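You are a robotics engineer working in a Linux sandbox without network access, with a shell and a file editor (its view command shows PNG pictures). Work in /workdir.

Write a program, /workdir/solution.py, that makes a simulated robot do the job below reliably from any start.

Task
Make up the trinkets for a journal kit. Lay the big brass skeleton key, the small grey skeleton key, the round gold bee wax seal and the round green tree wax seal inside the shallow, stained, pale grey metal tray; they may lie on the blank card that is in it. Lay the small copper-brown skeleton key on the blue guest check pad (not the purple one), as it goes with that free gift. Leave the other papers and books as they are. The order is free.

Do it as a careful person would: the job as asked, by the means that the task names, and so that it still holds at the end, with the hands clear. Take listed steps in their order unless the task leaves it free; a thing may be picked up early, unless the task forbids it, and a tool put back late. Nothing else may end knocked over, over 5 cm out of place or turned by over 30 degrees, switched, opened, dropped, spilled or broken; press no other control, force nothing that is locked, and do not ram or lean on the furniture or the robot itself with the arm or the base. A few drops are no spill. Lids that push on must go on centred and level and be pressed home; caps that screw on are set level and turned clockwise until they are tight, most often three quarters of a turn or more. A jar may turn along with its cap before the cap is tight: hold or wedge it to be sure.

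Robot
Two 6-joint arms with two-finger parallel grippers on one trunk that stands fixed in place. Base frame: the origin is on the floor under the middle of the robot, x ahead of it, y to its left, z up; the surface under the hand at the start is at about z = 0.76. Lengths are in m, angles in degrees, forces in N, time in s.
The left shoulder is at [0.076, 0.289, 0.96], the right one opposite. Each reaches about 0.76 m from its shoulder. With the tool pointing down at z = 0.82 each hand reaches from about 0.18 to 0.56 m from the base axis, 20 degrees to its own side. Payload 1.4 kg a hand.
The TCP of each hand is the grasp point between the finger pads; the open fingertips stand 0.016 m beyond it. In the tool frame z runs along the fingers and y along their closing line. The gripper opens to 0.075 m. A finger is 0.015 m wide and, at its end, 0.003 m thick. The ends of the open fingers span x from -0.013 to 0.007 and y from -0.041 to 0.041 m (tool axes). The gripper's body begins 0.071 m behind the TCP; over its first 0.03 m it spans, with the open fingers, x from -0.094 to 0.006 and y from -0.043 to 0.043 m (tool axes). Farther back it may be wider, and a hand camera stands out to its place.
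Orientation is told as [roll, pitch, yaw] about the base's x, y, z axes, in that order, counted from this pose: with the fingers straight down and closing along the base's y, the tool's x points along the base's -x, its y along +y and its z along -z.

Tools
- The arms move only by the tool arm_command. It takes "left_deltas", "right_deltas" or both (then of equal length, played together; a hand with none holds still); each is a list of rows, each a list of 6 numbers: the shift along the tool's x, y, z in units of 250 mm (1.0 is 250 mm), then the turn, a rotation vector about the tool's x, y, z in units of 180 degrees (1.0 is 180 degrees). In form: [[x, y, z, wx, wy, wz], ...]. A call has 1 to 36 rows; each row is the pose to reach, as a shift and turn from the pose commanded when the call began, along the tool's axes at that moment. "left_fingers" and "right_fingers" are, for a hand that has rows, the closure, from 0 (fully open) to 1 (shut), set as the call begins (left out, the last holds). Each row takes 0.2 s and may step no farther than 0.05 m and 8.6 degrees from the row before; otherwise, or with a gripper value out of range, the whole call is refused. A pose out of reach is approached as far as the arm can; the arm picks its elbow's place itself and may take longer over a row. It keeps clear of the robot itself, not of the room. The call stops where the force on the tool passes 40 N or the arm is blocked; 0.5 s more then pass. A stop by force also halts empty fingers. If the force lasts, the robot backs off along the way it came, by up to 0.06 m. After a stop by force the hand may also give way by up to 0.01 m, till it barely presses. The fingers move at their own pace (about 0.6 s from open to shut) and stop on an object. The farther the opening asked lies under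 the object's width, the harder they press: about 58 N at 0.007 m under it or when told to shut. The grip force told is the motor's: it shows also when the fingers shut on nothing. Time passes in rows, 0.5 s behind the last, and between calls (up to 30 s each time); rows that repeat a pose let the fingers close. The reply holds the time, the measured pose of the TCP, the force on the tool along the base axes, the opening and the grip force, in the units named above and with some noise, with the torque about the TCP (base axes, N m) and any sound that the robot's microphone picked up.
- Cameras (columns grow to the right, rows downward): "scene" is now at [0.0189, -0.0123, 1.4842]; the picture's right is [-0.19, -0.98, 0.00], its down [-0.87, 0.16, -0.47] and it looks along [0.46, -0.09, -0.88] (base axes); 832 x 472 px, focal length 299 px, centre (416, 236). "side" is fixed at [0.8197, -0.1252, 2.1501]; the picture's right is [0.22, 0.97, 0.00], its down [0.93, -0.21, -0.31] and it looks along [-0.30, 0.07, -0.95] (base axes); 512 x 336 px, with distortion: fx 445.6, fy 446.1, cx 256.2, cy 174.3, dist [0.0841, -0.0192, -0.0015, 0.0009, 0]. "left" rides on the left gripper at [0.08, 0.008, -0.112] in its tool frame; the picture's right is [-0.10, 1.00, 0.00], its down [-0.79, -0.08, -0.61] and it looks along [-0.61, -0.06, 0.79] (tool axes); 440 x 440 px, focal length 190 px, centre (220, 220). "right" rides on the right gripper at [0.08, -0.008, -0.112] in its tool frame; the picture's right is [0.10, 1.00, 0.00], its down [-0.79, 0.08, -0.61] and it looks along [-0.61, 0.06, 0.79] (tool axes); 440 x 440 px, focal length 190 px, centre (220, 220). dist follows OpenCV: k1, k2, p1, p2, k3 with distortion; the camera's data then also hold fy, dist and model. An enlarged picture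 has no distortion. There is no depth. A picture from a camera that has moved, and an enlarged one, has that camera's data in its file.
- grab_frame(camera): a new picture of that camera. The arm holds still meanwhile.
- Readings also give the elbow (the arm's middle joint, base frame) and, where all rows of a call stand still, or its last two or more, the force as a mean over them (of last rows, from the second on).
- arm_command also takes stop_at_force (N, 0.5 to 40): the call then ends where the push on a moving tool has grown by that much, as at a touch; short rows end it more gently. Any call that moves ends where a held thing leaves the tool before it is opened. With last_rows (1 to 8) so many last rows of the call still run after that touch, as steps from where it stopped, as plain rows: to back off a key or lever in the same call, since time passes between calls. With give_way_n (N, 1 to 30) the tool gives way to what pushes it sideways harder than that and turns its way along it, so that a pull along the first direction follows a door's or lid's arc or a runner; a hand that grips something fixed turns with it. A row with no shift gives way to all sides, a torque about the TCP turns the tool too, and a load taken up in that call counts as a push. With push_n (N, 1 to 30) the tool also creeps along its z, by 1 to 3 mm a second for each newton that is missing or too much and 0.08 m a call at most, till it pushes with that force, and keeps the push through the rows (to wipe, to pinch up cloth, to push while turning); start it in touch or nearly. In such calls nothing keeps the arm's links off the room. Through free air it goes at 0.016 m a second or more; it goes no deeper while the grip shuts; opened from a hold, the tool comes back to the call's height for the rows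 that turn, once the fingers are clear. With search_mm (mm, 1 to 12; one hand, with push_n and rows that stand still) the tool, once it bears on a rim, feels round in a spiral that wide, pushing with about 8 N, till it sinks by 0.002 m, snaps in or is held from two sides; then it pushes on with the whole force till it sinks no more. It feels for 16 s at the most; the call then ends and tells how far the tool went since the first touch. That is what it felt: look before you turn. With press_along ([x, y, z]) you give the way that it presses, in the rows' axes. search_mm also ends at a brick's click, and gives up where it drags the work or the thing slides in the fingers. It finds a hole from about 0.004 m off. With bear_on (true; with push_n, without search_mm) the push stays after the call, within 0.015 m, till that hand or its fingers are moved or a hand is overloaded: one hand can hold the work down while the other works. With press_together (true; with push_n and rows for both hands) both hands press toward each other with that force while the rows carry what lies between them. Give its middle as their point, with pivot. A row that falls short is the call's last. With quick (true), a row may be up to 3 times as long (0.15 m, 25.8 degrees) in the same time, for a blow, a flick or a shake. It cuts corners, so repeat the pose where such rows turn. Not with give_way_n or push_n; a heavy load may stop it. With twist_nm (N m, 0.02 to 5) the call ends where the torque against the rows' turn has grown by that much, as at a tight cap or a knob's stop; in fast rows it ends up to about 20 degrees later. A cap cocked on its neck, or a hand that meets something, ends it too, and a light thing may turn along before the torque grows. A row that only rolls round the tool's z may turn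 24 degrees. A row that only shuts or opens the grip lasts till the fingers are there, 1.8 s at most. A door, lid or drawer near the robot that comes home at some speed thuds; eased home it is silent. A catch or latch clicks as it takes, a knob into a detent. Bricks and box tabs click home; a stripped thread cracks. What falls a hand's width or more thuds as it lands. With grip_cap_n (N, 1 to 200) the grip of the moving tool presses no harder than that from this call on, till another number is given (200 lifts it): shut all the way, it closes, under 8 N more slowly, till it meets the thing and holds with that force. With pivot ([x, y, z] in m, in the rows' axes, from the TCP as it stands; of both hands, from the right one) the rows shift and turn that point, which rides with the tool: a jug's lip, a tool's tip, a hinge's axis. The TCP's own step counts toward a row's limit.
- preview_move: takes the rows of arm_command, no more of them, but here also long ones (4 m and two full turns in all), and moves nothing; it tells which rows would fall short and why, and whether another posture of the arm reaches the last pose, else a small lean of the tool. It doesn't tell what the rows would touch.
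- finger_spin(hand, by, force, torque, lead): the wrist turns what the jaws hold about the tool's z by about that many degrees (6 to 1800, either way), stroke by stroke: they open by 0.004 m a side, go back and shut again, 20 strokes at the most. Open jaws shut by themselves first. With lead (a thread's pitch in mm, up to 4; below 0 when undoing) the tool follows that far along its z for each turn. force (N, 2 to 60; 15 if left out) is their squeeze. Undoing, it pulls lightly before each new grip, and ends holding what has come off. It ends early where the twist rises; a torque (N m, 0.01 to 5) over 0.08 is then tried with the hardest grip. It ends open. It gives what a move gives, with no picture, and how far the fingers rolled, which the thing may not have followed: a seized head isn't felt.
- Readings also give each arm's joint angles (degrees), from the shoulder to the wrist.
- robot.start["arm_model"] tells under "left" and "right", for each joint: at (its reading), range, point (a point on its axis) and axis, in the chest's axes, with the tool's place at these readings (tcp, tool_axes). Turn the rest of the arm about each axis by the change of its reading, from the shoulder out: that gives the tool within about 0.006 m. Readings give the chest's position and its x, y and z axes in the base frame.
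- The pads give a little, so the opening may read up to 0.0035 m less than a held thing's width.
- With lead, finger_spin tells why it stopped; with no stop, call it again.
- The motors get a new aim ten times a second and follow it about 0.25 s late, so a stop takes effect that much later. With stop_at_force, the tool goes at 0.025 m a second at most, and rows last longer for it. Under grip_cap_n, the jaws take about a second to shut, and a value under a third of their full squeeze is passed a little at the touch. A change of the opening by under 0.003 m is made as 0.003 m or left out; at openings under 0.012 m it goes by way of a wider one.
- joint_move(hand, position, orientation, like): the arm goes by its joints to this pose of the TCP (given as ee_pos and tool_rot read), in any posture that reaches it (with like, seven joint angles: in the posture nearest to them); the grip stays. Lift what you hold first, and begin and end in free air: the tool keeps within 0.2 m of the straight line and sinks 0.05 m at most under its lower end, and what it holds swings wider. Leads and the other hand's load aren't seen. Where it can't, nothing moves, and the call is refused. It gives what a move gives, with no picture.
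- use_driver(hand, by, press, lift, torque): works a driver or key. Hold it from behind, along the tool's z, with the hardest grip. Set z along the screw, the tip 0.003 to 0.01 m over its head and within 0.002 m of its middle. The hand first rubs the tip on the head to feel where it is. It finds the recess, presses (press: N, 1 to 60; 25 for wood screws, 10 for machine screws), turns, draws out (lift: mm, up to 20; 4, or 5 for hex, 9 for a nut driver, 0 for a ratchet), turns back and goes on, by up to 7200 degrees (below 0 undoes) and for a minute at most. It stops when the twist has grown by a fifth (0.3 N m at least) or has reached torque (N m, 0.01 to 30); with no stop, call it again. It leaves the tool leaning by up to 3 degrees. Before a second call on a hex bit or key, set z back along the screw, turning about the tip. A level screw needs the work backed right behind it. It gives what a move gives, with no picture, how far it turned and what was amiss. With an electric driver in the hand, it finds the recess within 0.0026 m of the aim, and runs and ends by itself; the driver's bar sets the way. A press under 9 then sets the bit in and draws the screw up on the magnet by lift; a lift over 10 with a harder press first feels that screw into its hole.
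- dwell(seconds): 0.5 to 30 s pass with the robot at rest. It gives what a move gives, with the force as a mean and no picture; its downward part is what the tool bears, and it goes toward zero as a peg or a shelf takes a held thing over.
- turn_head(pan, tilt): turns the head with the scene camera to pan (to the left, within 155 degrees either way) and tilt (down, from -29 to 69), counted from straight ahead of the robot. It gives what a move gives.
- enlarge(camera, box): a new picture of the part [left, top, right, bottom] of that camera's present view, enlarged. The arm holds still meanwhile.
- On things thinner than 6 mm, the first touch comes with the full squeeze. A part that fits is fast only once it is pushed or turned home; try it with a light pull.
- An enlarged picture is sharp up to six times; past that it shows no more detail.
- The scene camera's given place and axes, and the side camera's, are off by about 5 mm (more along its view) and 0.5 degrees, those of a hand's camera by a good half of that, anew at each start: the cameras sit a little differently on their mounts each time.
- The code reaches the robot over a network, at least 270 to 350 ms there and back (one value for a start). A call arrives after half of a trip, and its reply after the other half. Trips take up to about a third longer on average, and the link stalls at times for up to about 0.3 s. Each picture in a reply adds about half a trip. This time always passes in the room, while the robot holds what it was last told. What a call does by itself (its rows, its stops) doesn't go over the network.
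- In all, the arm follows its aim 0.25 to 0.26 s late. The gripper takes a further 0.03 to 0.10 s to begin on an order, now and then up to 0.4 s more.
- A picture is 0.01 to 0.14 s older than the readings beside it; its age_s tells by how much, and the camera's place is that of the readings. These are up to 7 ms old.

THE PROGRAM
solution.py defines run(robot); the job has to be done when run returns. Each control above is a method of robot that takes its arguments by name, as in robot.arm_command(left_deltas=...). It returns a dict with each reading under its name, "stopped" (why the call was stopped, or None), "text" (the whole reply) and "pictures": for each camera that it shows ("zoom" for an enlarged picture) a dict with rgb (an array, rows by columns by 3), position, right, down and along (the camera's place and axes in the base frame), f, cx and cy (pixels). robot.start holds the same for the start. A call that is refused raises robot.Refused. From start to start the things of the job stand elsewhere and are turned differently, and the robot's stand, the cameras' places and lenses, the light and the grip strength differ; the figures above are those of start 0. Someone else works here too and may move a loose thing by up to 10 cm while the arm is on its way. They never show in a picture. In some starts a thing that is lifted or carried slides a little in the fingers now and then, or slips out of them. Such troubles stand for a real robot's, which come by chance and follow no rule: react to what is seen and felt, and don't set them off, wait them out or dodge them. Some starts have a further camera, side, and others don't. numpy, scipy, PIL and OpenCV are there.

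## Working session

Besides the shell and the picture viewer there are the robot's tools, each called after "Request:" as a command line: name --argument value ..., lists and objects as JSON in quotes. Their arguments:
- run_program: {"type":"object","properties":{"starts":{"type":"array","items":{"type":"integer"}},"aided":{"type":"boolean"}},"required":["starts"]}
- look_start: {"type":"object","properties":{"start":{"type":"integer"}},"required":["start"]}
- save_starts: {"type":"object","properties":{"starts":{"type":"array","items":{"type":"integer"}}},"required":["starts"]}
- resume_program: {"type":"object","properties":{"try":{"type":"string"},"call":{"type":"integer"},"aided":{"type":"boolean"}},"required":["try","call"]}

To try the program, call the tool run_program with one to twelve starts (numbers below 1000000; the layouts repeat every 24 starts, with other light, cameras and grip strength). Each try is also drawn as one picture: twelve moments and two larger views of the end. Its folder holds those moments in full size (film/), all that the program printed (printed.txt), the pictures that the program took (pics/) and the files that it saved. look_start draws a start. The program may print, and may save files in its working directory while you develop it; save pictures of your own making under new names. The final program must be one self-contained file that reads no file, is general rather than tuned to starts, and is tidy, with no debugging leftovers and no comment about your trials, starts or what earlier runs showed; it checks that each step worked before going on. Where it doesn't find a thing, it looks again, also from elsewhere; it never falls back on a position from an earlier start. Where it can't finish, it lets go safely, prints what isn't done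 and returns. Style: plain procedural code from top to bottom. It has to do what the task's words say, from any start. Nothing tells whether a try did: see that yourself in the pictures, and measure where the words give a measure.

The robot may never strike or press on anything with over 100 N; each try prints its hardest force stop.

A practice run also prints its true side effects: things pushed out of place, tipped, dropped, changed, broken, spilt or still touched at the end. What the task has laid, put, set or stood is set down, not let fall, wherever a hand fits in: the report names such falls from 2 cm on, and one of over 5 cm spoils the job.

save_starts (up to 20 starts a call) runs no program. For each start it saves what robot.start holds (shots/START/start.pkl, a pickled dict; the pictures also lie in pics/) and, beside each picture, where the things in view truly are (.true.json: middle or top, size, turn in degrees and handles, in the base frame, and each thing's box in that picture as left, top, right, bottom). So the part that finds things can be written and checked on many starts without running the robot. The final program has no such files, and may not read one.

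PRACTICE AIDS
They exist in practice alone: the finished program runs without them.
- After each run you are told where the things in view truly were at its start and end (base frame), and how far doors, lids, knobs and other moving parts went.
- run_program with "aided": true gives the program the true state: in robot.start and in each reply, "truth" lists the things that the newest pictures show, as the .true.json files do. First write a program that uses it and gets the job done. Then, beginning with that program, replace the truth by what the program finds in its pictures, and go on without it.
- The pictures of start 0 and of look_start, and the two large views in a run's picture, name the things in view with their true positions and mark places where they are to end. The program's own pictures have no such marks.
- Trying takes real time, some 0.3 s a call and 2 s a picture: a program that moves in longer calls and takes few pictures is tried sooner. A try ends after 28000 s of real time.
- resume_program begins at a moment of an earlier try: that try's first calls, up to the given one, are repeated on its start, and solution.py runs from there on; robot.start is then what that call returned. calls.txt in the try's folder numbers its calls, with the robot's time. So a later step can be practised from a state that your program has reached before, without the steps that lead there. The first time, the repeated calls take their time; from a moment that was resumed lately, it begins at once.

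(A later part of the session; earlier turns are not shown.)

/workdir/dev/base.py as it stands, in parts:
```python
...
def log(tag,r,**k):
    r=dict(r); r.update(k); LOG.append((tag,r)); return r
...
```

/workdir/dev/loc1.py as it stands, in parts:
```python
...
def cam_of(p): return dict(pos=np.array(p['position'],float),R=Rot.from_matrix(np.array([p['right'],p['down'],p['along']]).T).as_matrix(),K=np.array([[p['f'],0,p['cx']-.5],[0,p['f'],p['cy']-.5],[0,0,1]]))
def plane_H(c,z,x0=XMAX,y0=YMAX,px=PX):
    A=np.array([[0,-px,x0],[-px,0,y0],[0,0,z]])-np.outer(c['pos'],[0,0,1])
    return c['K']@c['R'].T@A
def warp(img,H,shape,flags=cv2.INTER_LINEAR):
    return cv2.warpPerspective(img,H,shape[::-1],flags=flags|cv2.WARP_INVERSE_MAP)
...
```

Request:
run_program --starts '[2,3,5,6,7,9,10,11]' --aided true

```text
start 2: the program ran to its end; ended at 74 s after 42 calls; force stops 0; side effects: none; picture: runs/005_start2/film.png
truly, at the start (base frame, m): brass skeleton key middle [0.481, 0.231, 0.765], turned -95.0 degrees; dyeing tray top [0.365, -0.026, 0.762], turned -152.0 degrees; bee wax seal middle [0.318, 0.254, 0.762], turned -178.0 degrees; tree wax seal middle [0.267, 0.249, 0.762], turned 67.0 degrees; small skeleton key middle [0.425, -0.239, 0.763], turned 106.0 degrees; small skeleton key middle [0.254, -0.232, 0.762], turned -137.0 degrees; guest check pad middle [0.63, -0.247, 0.771], turned -126.0 degrees; dyeing tray middle [0.365, -0.026, 0.767], turned -152.0 degrees; blank dyeing card middle [0.365, -0.026, 0.762], turned -149.0 degrees; sleigh envelope middle [0.604, -0.024, 0.765], turned -113.0 degrees; top check of the blue pad middle [0.625, -0.244, 0.774], turned to -0.0 degrees (shut 0.0, open 170.0); top check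 of the purple pad middle [0.633, -0.243, 0.767], turned to -0.0 degrees (shut 0.0, open 170.0); guest check pad middle [0.638, -0.245, 0.764], turned -115.0 degrees; teddy bear envelope middle [0.643, -0.032, 0.765], turned -113.0 degrees; black album cover middle [0.576, -0.381, 0.771], turned to -0.0 degrees (shut 0.0, open 178.0); black album middle [0.576, -0.384, 0.766], turned 88.0 degrees
truly, at the end (base frame, m): brass skeleton key middle [0.512, 0.303, 0.765], turned -95.0 degrees; dyeing tray top [0.365, -0.026, 0.762], turned -152.0 degrees; bee wax seal middle [0.318, 0.254, 0.762], turned -178.0 degrees; tree wax seal middle [0.267, 0.249, 0.762], turned 67.0 degrees; small skeleton key middle [0.425, -0.239, 0.763], turned 106.0 degrees; small skeleton key middle [0.254, -0.232, 0.762], turned -137.0 degrees; guest check pad middle [0.63, -0.247, 0.771], turned -126.0 degrees; black album cover middle [0.576, -0.381, 0.771], turned to -0.0 degrees (shut 0.0, open 178.0); dyeing tray middle [0.365, -0.026, 0.767], turned -152.0 degrees; blank dyeing card middle [0.365, -0.026, 0.762], turned -149.0 degrees; black album middle [0.576, -0.384, 0.766], turned 88.0 degrees; top check of the blue pad middle [0.625, -0.244, 0.774], turned to -0.0 degrees (shut 0.0, open 170.0); top check of the purple pad middle [0.633, -0.243, 0.767], turned to -0.0 degrees (shut 0.0, open 170.0); guest check pad middle [0.638, -0.245, 0.764], turned -115.0 degrees; kraft backing card middle [0.575, -0.585, 0.76], turned -92.0 degrees
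truly, parts that move: top check of the blue pad turns from 0 (shut) to 170 (open) degrees: -0 at the start, -0 to -0 on the way, -0 at the end; top check of the purple pad turns from 0 (shut) to 170 (open) degrees: -0 at the start, -0 to -0 on the way, -0 at the end; black album cover turns from 0 (shut) to 178 (open) degrees: -0 at the start, -0 to -0 on the way, -0 at the end; red diamond book cover turns from 0 (shut) to 178 (open) degrees: -0 at the start, -0 to -0 on the way, -0 at the end

start 3: the program ran to its end; ended at 72 s after 42 calls; force stops 0; side effects: none; picture: runs/005_start3/film.png
truly, at the start (base frame, m): brass skeleton key middle [0.457, 0.311, 0.765], turned -97.0 degrees; dyeing tray top [0.362, 0.098, 0.762], turned 3.0 degrees; bee wax seal middle [0.325, 0.238, 0.762], turned 120.0 degrees; tree wax seal middle [0.401, 0.442, 0.762], turned -127.0 degrees; small skeleton key middle [0.415, -0.141, 0.763], turned -104.0 degrees; small skeleton key middle [0.267, -0.225, 0.762], turned 37.0 degrees; guest check pad middle [0.63, -0.197, 0.771], turned -126.0 degrees; dyeing tray middle [0.362, 0.098, 0.767], turned 3.0 degrees; blank dyeing card middle [0.362, 0.098, 0.762], turned 6.0 degrees; sleigh envelope middle [0.604, 0.026, 0.765], turned -113.0 degrees; teddy bear envelope middle [0.643, 0.018, 0.765], turned -113.0 degrees; top check of the blue pad middle [0.625, -0.194, 0.774], turned to -0.0 degrees (shut 0.0, open 170.0); grey receipt card middle [0.624, 0.113, 0.768], turned -92.0 degrees; top check of the purple pad middle [0.633, -0.193, 0.767], turned to -0.0 degrees (shut 0.0, open 170.0); guest check pad middle [0.638, -0.195, 0.764], turned -115.0 degrees; manila tag card middle [0.624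, 0.166, 0.767], turned -80.0 degrees
truly, at the end (base frame, m): brass skeleton key middle [0.457, 0.311, 0.765], turned -97.0 degrees; dyeing tray top [0.362, 0.098, 0.762], turned 3.0 degrees; bee wax seal middle [0.325, 0.238, 0.762], turned 120.0 degrees; tree wax seal middle [0.401, 0.442, 0.762], turned -127.0 degrees; small skeleton key middle [0.415, -0.141, 0.763], turned -104.0 degrees; small skeleton key middle [0.267, -0.225, 0.762], turned 37.0 degrees; guest check pad middle [0.63, -0.197, 0.771], turned -126.0 degrees; black album cover middle [0.576, -0.331, 0.771], turned to -0.0 degrees (shut 0.0, open 178.0); black album middle [0.576, -0.334, 0.766], turned 88.0 degrees; top check of the blue pad middle [0.625, -0.194, 0.774], turned to -0.0 degrees (shut 0.0, open 170.0); top check of the purple pad middle [0.633, -0.193, 0.767], turned to -0.0 degrees (shut 0.0, open 170.0); guest check pad middle [0.638, -0.195, 0.764], turned -115.0 degrees; kraft backing card middle [0.575, -0.535, 0.76], turned -92.0 degrees; dyeing tray middle [0.362, 0.098, 0.767], turned 3.0 degrees; blank dyeing card middle [0.362, 0.098, 0.762], turned 6.0 degrees
truly, parts that move: top check of the blue pad turns from 0 (shut) to 170 (open) degrees: -0 at the start, -0 to -0 on the way, -0 at the end; top check of the purple pad turns from 0 (shut) to 170 (open) degrees: -0 at the start, -0 to -0 on the way, -0 at the end; red diamond book cover turns from 0 (shut) to 178 (open) degrees: -0 at the start, -0 to -0 on the way, -0 at the end; black album cover turns from 0 (shut) to 178 (open) degrees: -0 at the start, -0 to -0 on the way, -0 at the end

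start 5: the program ran to its end; ended at 66 s after 42 calls; force stops 0; side effects: none; picture: runs/005_start5/film.png
truly, at the start (base frame, m): brass skeleton key middle [0.455, 0.2, 0.765], turned 102.0 degrees; dyeing tray top [0.382, -0.054, 0.762], turned -61.0 degrees; bee wax seal middle [0.277, 0.19, 0.762], turned -33.0 degrees; tree wax seal middle [0.376, 0.214, 0.762], turned 92.0 degrees; small skeleton key middle [0.453, -0.265, 0.763], turned 70.0 degrees; small skeleton key middle [0.308, -0.252, 0.762], turned 39.0 degrees; guest check pad middle [0.63, -0.247, 0.771], turned -126.0 degrees; dyeing tray middle [0.382, -0.054, 0.767], turned -61.0 degrees; blank dyeing card middle [0.382, -0.054, 0.762], turned -58.0 degrees; manila tag card middle [0.624, 0.116, 0.767], turned -80.0 degrees; grey receipt card middle [0.624, 0.063, 0.768], turned -92.0 degrees; sleigh envelope middle [0.604, -0.024, 0.765], turned -113.0 degrees; top check of the blue pad middle [0.625, -0.244, 0.774], turned to -0.0 degrees (shut 0.0, open 170.0); top check of the purple pad middle [0.633, -0.243, 0.767], turned to -0.0 degrees (shut 0.0, open 170.0); postage stamp middle [0.656, 0.091, 0.77], turned -125.0 degrees; guest check pad middle [0.638, -0.245, 0.764], turned -115.0 degrees
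truly, at the end (base frame, m): brass skeleton key middle [0.455, 0.2, 0.765], turned 102.0 degrees; dyeing tray top [0.382, -0.054, 0.762], turned -61.0 degrees; bee wax seal middle [0.277, 0.19, 0.762], turned -33.0 degrees; tree wax seal middle [0.376, 0.214, 0.762], turned 92.0 degrees; small skeleton key middle [0.453, -0.265, 0.763], turned 70.0 degrees; small skeleton key middle [0.308, -0.252, 0.762], turned 39.0 degrees; guest check pad middle [0.63, -0.247, 0.771], turned -126.0 degrees; dyeing tray middle [0.382, -0.054, 0.767], turned -61.0 degrees; blank dyeing card middle [0.382, -0.054, 0.762], turned -58.0 degrees; black album cover middle [0.576, -0.381, 0.771], turned to -0.0 degrees (shut 0.0, open 178.0); black album middle [0.576, -0.384, 0.766], turned 88.0 degrees; top check of the blue pad middle [0.625, -0.244, 0.774], turned to -0.0 degrees (shut 0.0, open 170.0); top check of the purple pad middle [0.633, -0.243, 0.767], turned to -0.0 degrees (shut 0.0, open 170.0); guest check pad middle [0.638, -0.245, 0.764], turned -115.0 degrees; kraft backing card middle [0.575, -0.585, 0.76], turned -92.0 degrees
truly, parts that move: top check of the blue pad turns from 0 (shut) to 170 (open) degrees: -0 at the start, -0 to -0 on the way, -0 at the end; top check of the purple pad turns from 0 (shut) to 170 (open) degrees: -0 at the start, -0 to -0 on the way, -0 at the end; black album cover turns from 0 (shut) to 178 (open) degrees: -0 at the start, -0 to -0 on the way, -0 at the end; red diamond book cover turns from 0 (shut) to 178 (open) degrees: -0 at the start, -0 to -0 on the way, -0 at the end

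start 6: the program ran to its end; ended at 73 s after 42 calls; force stops 0; side effects: none; picture: runs/005_start6/film.png
truly, at the start (base frame, m): brass skeleton key middle [0.463, 0.266, 0.765], turned 109.0 degrees; dyeing tray top [0.329, -0.09, 0.762], turned -21.0 degrees; bee wax seal middle [0.421, 0.143, 0.762], turned -38.0 degrees; tree wax seal middle [0.318, 0.288, 0.762], turned 171.0 degrees; small skeleton key middle [0.439, -0.354, 0.763], turned -130.0 degrees; small skeleton key middle [0.297, -0.269, 0.762], turned -41.0 degrees; guest check pad middle [0.63, -0.297, 0.771], turned -126.0 degrees; dyeing tray middle [0.329, -0.09, 0.767], turned -21.0 degrees; blank dyeing card middle [0.329, -0.09, 0.762], turned -18.0 degrees; sleigh envelope middle [0.604, -0.074, 0.765], turned -113.0 degrees; top check of the blue pad middle [0.625, -0.294, 0.774], turned to -0.0 degrees (shut 0.0, open 170.0); top check of the purple pad middle [0.633, -0.293, 0.767], turned to -0.0 degrees (shut 0.0, open 170.0); guest check pad middle [0.638, -0.295, 0.764], turned -115.0 degrees; teddy bear envelope middle [0.643, -0.082, 0.765], turned -113.0 degrees; black album cover middle [0.576, -0.431, 0.771], turned to -0.0 degrees (shut 0.0, open 178.0); black album middle [0.576, -0.434, 0.766], turned 88.0 degrees
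truly, at the end (base frame, m): brass skeleton key middle [0.463, 0.266, 0.765], turned 109.0 degrees; dyeing tray top [0.329, -0.09, 0.762], turned -21.0 degrees; bee wax seal middle [0.421, 0.143, 0.762], turned -38.0 degrees; tree wax seal middle [0.318, 0.288, 0.762], turned 171.0 degrees; small skeleton key middle [0.352, -0.316, 0.763], turned -142.0 degrees; small skeleton key middle [0.297, -0.269, 0.762], turned -41.0 degrees; guest check pad middle [0.63, -0.297, 0.771], turned -126.0 degrees; dyeing tray middle [0.329, -0.09, 0.767], turned -21.0 degrees; blank dyeing card middle [0.329, -0.09, 0.762], turned -18.0 degrees; black album cover middle [0.576, -0.431, 0.771], turned to -0.0 degrees (shut 0.0, open 178.0); black album middle [0.576, -0.434, 0.766], turned 88.0 degrees; top check of the blue pad middle [0.625, -0.294, 0.774], turned to -0.0 degrees (shut 0.0, open 170.0); top check of the purple pad middle [0.633, -0.293, 0.767], turned to -0.0 degrees (shut 0.0, open 170.0); guest check pad middle [0.638, -0.295, 0.764], turned -115.0 degrees; sleigh envelope middle [0.604, -0.074, 0.765], turned -113.0 degrees
truly, parts that move: top check of the blue pad turns from 0 (shut) to 170 (open) degrees: -0 at the start, -0 to -0 on the way, -0 at the end; top check of the purple pad turns from 0 (shut) to 170 (open) degrees: -0 at the start, -0 to -0 on the way, -0 at the end; black album cover turns from 0 (shut) to 178 (open) degrees: -0 at the start, -0 to -0 on the way, -0 at the end; red diamond book cover turns from 0 (shut) to 178 (open) degrees: -0 at the start, -0 to -0 on the way, -0 at the end

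start 7: the program ran to its end; ended at 73 s after 42 calls; force stops 0; side effects: none; picture: runs/005_start7/film.png
truly, at the start (base frame, m): brass skeleton key middle [0.431, 0.297, 0.765], turned 171.0 degrees; dyeing tray top [0.363, -0.022, 0.762], turned -153.0 degrees; bee wax seal middle [0.277, 0.157, 0.762], turned 3.0 degrees; tree wax seal middle [0.398, 0.227, 0.762], turned -119.0 degrees; small skeleton key middle [0.43, -0.234, 0.763], turned -102.0 degrees; small skeleton key middle [0.363, -0.242, 0.762], turned 120.0 degrees; guest check pad middle [0.63, -0.247, 0.771], turned -126.0 degrees; dyeing tray middle [0.363, -0.022, 0.767], turned -153.0 degrees; blank dyeing card middle [0.363, -0.022, 0.762], turned -150.0 degrees; sleigh envelope middle [0.604, -0.024, 0.765], turned -113.0 degrees; manila tag card middle [0.624, 0.116, 0.767], turned -80.0 degrees; grey receipt card middle [0.624, 0.063, 0.768], turned -92.0 degrees; top check of the blue pad middle [0.625, -0.244, 0.774], turned to -0.0 degrees (shut 0.0, open 170.0); top check of the purple pad middle [0.633, -0.243, 0.767], turned to -0.0 degrees (shut 0.0, open 170.0); guest check pad middle [0.638, -0.245, 0.764], turned -115.0 degrees; teddy bear envelope middle [0.643, -0.032, 0.765], turned -113.0 degrees
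truly, at the end (base frame, m): brass skeleton key middle [0.431, 0.297, 0.765], turned 171.0 degrees; dyeing tray top [0.363, -0.022, 0.762], turned -153.0 degrees; bee wax seal middle [0.277, 0.157, 0.762], turned 3.0 degrees; tree wax seal middle [0.398, 0.227, 0.762], turned -119.0 degrees; small skeleton key middle [0.43, -0.234, 0.763], turned -102.0 degrees; small skeleton key middle [0.363, -0.242, 0.762], turned 120.0 degrees; guest check pad middle [0.63, -0.247, 0.771], turned -126.0 degrees; black album cover middle [0.576, -0.381, 0.771], turned to -0.0 degrees (shut 0.0, open 178.0); dyeing tray middle [0.363, -0.022, 0.767], turned -153.0 degrees; blank dyeing card middle [0.363, -0.022, 0.762], turned -150.0 degrees; black album middle [0.576, -0.384, 0.766], turned 88.0 degrees; top check of the blue pad middle [0.625, -0.244, 0.774], turned to -0.0 degrees (shut 0.0, open 170.0); top check of the purple pad middle [0.633, -0.243, 0.767], turned to -0.0 degrees (shut 0.0, open 170.0); guest check pad middle [0.638, -0.245, 0.764], turned -115.0 degrees; kraft backing card middle [0.575, -0.585, 0.76], turned -92.0 degrees
truly, parts that move: top check of the blue pad turns from 0 (shut) to 170 (open) degrees: -0 at the start, -0 to -0 on the way, -0 at the end; top check of the purple pad turns from 0 (shut) to 170 (open) degrees: -0 at the start, -0 to -0 on the way, -0 at the end; black album cover turns from 0 (shut) to 178 (open) degrees: -0 at the start, -0 to -0 on the way, -0 at the end; red diamond book cover turns from 0 (shut) to 178 (open) degrees: -0 at the start, -0 to -0 on the way, -0 at the end

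start 9: the program ran to its end; ended at 69 s after 42 calls; force stops 0; side effects: none; picture: runs/005_start9/film.png
truly, at the start (base frame, m): brass skeleton key middle [0.402, 0.274, 0.765], turned -3.0 degrees; dyeing tray top [0.305, -0.071, 0.762], turned 93.0 degrees; bee wax seal middle [0.344, 0.142, 0.762], turned 92.0 degrees; tree wax seal middle [0.264, 0.093, 0.762], turned 177.0 degrees; small skeleton key middle [0.333, -0.353, 0.763], turned 98.0 degrees; small skeleton key middle [0.233, -0.352, 0.762], turned -61.0 degrees; guest check pad middle [0.58, -0.297, 0.771], turned -126.0 degrees; dyeing tray middle [0.305, -0.071, 0.767], turned 93.0 degrees; blank dyeing card middle [0.305, -0.071, 0.762], turned 96.0 degrees; top check of the blue pad middle [0.575, -0.294, 0.774], turned to -0.0 degrees (shut 0.0, open 170.0); top check of the purple pad middle [0.583, -0.293, 0.767], turned to -0.0 degrees (shut 0.0, open 170.0); guest check pad middle [0.588, -0.295, 0.764], turned -115.0 degrees; black album cover middle [0.526, -0.431, 0.771], turned to -0.0 degrees (shut 0.0, open 178.0); sleigh envelope middle [0.554, -0.074, 0.765], turned -113.0 degrees; black album middle [0.526, -0.434, 0.766], turned 88.0 degrees; manila tag card middle [0.574, 0.066, 0.767], turned -80.0 degrees
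truly, at the end (base frame, m): brass skeleton key middle [0.402, 0.274, 0.765], turned -3.0 degrees; dyeing tray top [0.305, -0.071, 0.762], turned 93.0 degrees; bee wax seal middle [0.344, 0.142, 0.762], turned 92.0 degrees; tree wax seal middle [0.264, 0.093, 0.762], turned 177.0 degrees; small skeleton key middle [0.333, -0.353, 0.763], turned 98.0 degrees; small skeleton key middle [0.233, -0.352, 0.762], turned -61.0 degrees; guest check pad middle [0.58, -0.297, 0.771], turned -126.0 degrees; dyeing tray middle [0.305, -0.071, 0.767], turned 93.0 degrees; blank dyeing card middle [0.305, -0.071, 0.762], turned 96.0 degrees; black album cover middle [0.526, -0.431, 0.771], turned to -0.0 degrees (shut 0.0, open 178.0); black album middle [0.526, -0.434, 0.766], turned 88.0 degrees; top check of the blue pad middle [0.575, -0.294, 0.774], turned to -0.0 degrees (shut 0.0, open 170.0); top check of the purple pad middle [0.583, -0.293, 0.767], turned to -0.0 degrees (shut 0.0, open 170.0); guest check pad middle [0.588, -0.295, 0.764], turned -115.0 degrees; sleigh envelope middle [0.554, -0.074, 0.765], turned -113.0 degrees; teddy bear envelope middle [0.593, -0.082, 0.765], turned -113.0 degrees
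truly, parts that move: top check of the blue pad turns from 0 (shut) to 170 (open) degrees: -0 at the start, -0 to -0 on the way, -0 at the end; top check of the purple pad turns from 0 (shut) to 170 (open) degrees: -0 at the start, -0 to -0 on the way, -0 at the end; black album cover turns from 0 (shut) to 178 (open) degrees: -0 at the start, -0 to -0 on the way, -0 at the end; red diamond book cover turns from 0 (shut) to 178 (open) degrees: -0 at the start, -0 to -0 on the way, -0 at the end

start 10: the program ran to its end; ended at 71 s after 42 calls; force stops 0; side effects: none; picture: runs/005_start10/film.png
truly, at the start (base frame, m): brass skeleton key middle [0.481, 0.152, 0.765], turned 90.0 degrees; dyeing tray top [0.305, -0.102, 0.762], turned -85.0 degrees; bee wax seal middle [0.311, 0.055, 0.762], turned 176.0 degrees; tree wax seal middle [0.282, 0.177, 0.762], turned 131.0 degrees; small skeleton key middle [0.414, -0.321, 0.763], turned -77.0 degrees; small skeleton key middle [0.269, -0.266, 0.762], turned -159.0 degrees; guest check pad middle [0.63, -0.297, 0.771], turned -126.0 degrees; dyeing tray middle [0.305, -0.102, 0.767], turned -85.0 degrees; blank dyeing card middle [0.305, -0.102, 0.762], turned -82.0 degrees; top check of the blue pad middle [0.625, -0.294, 0.774], turned to -0.0 degrees (shut 0.0, open 170.0); black album cover middle [0.576, -0.431, 0.771], turned to -0.0 degrees (shut 0.0, open 178.0); top check of the purple pad middle [0.633, -0.293, 0.767], turned to -0.0 degrees (shut 0.0, open 170.0); black album middle [0.576, -0.434, 0.766], turned 88.0 degrees; guest check pad middle [0.638, -0.295, 0.764], turned -115.0 degrees; sleigh envelope middle [0.604, -0.074, 0.765], turned -113.0 degrees;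 teddy bear envelope middle [0.643, -0.082, 0.765], turned -113.0 degrees
truly, at the end (base frame, m): brass skeleton key middle [0.485, 0.052, 0.765], turned 91.0 degrees; dyeing tray top [0.305, -0.102, 0.762], turned -85.0 degrees; bee wax seal middle [0.311, 0.055, 0.762], turned 176.0 degrees; tree wax seal middle [0.282, 0.177, 0.762], turned 131.0 degrees; small skeleton key middle [0.414, -0.321, 0.763], turned -77.0 degrees; small skeleton key middle [0.269, -0.266, 0.762], turned -159.0 degrees; guest check pad middle [0.63, -0.297, 0.771], turned -126.0 degrees; dyeing tray middle [0.305, -0.102, 0.767], turned -85.0 degrees; blank dyeing card middle [0.305, -0.102, 0.762], turned -82.0 degrees; black album cover middle [0.576, -0.431, 0.771], turned to -0.0 degrees (shut 0.0, open 178.0); black album middle [0.576, -0.434, 0.766], turned 88.0 degrees; top check of the blue pad middle [0.625, -0.294, 0.774], turned to -0.0 degrees (shut 0.0, open 170.0); top check of the purple pad middle [0.633, -0.293, 0.767], turned to -0.0 degrees (shut 0.0, open 170.0); guest check pad middle [0.638, -0.295, 0.764], turned -115.0 degrees; sleigh envelope middle [0.604, -0.074, 0.765], turned -113.0 degrees
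truly, parts that move: top check of the blue pad turns from 0 (shut) to 170 (open) degrees: -0 at the start, -0 to -0 on the way, -0 at the end; black album cover turns from 0 (shut) to 178 (open) degrees: -0 at the start, -0 to -0 on the way, -0 at the end; top check of the purple pad turns from 0 (shut) to 170 (open) degrees: -0 at the start, -0 to -0 on the way, -0 at the end; red diamond book cover turns from 0 (shut) to 178 (open) degrees: -0 at the start, -0 to -0 on the way, -0 at the end

start 11: the program ran to its end; ended at 67 s after 42 calls; force stops 0; side effects: none; picture: runs/005_start11/film.png
truly, at the start (base frame, m): brass skeleton key middle [0.449, 0.298, 0.765], turned -46.0 degrees; dyeing tray top [0.349, -0.069, 0.762], turned 173.0 degrees; bee wax seal middle [0.346, 0.172, 0.762], turned -24.0 degrees; tree wax seal middle [0.258, 0.117, 0.762], turned -167.0 degrees; small skeleton key middle [0.428, -0.261, 0.763], turned -66.0 degrees; small skeleton key middle [0.314, -0.24, 0.762], turned 177.0 degrees; guest check pad middle [0.63, -0.297, 0.771], turned -126.0 degrees; dyeing tray middle [0.349, -0.069, 0.767], turned 173.0 degrees; blank dyeing card middle [0.349, -0.069, 0.762], turned 176.0 degrees; top check of the blue pad middle [0.625, -0.294, 0.774], turned to -0.0 degrees (shut 0.0, open 170.0); sleigh envelope middle [0.604, -0.074, 0.765], turned -113.0 degrees; top check of the purple pad middle [0.633, -0.293, 0.767], turned to -0.0 degrees (shut 0.0, open 170.0); guest check pad middle [0.638, -0.295, 0.764], turned -115.0 degrees; black album cover middle [0.576, -0.431, 0.771], turned to -0.0 degrees (shut 0.0, open 178.0); black album middle [0.576, -0.434, 0.766], turned 88.0 degrees;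 teddy bear envelope middle [0.643, -0.082, 0.765], turned -113.0 degrees
truly, at the end (base frame, m): brass skeleton key middle [0.449, 0.298, 0.765], turned -46.0 degrees; dyeing tray top [0.349, -0.069, 0.762], turned 173.0 degrees; bee wax seal middle [0.346, 0.172, 0.762], turned -24.0 degrees; tree wax seal middle [0.258, 0.117, 0.762], turned -167.0 degrees; small skeleton key middle [0.428, -0.261, 0.763], turned -66.0 degrees; small skeleton key middle [0.314, -0.24, 0.762], turned 177.0 degrees; guest check pad middle [0.63, -0.297, 0.771], turned -126.0 degrees; dyeing tray middle [0.349, -0.069, 0.767], turned 173.0 degrees; blank dyeing card middle [0.349, -0.069, 0.762], turned 176.0 degrees; black album cover middle [0.576, -0.431, 0.771], turned to -0.0 degrees (shut 0.0, open 178.0); black album middle [0.576, -0.434, 0.766], turned 88.0 degrees; top check of the blue pad middle [0.625, -0.294, 0.774], turned to -0.0 degrees (shut 0.0, open 170.0); top check of the purple pad middle [0.633, -0.293, 0.767], turned to -0.0 degrees (shut 0.0, open 170.0); guest check pad middle [0.638, -0.295, 0.764], turned -115.0 degrees; sleigh envelope middle [0.604, -0.074, 0.765], turned -113.0 degrees; teddy bear envelope middle [0.643, -0.082, 0.765], turned -113.0 degrees
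truly, parts that move: top check of the blue pad turns from 0 (shut) to 170 (open) degrees: -0 at the start, -0 to -0 on the way, -0 at the end; top check of the purple pad turns from 0 (shut) to 170 (open) degrees: -0 at the start, -0 to -0 on the way, -0 at the end; black album cover turns from 0 (shut) to 178 (open) degrees: -0 at the start, -0 to -0 on the way, -0 at the end; red diamond book cover turns from 0 (shut) to 178 (open) degrees: -0 at the start, -0 to -0 on the way, -0 at the end
```

```bash
cd /workdir/dev; cat > maps.py <<'EOF'
from loc1 import *
def rect(pics,z=0.76):
    acc=np.zeros(SHAPE+(3,),np.float32); W=np.zeros(SHAPE,np.float32)
    for p in pics:
        H=plane_H(cam_of(p),z); h,w=p['rgb'].shape[:2]
        f=np.minimum.outer(np.minimum(np.arange(h),np.arange(h)[::-1]),np.minimum(np.arange(w),np.arange(w)[::-1])).astype(np.float32)
        wt=warp(f,H,SHAPE); acc+=warp(p['rgb'].astype(np.float32),H,SHAPE)*wt[...,None]; W+=wt
    return (acc/(W[...,None]+1e-6)).astype(np.uint8)
ims=[];hs=[]
for s in (2,3,5,6,7,9,10,11):
    L=pickle.load(open(f'/workdir/runs/005_start{s}/log.pkl','rb'))
    ims.append(rect([r['pictures']['zoom'] for k,r in L if k=='zoom'])[110:700,250:1130,::-1])
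    H=[r['pictures'][r['hand']]['rgb'][:290,:,::-1] for k,r in L if k=='hand']
    hs.append(np.hstack([H[3],H[4],H[6],H[7]]))
cv2.imwrite('/tmp/a.png',np.vstack([np.hstack(ims[0:2]),np.hstack(ims[2:4]),np.hstack(ims[5:7])]))
cv2.imwrite('/tmp/b.png',np.vstack(hs[:6]))
EOF
python3 maps.py
```

```text
(no output)
```

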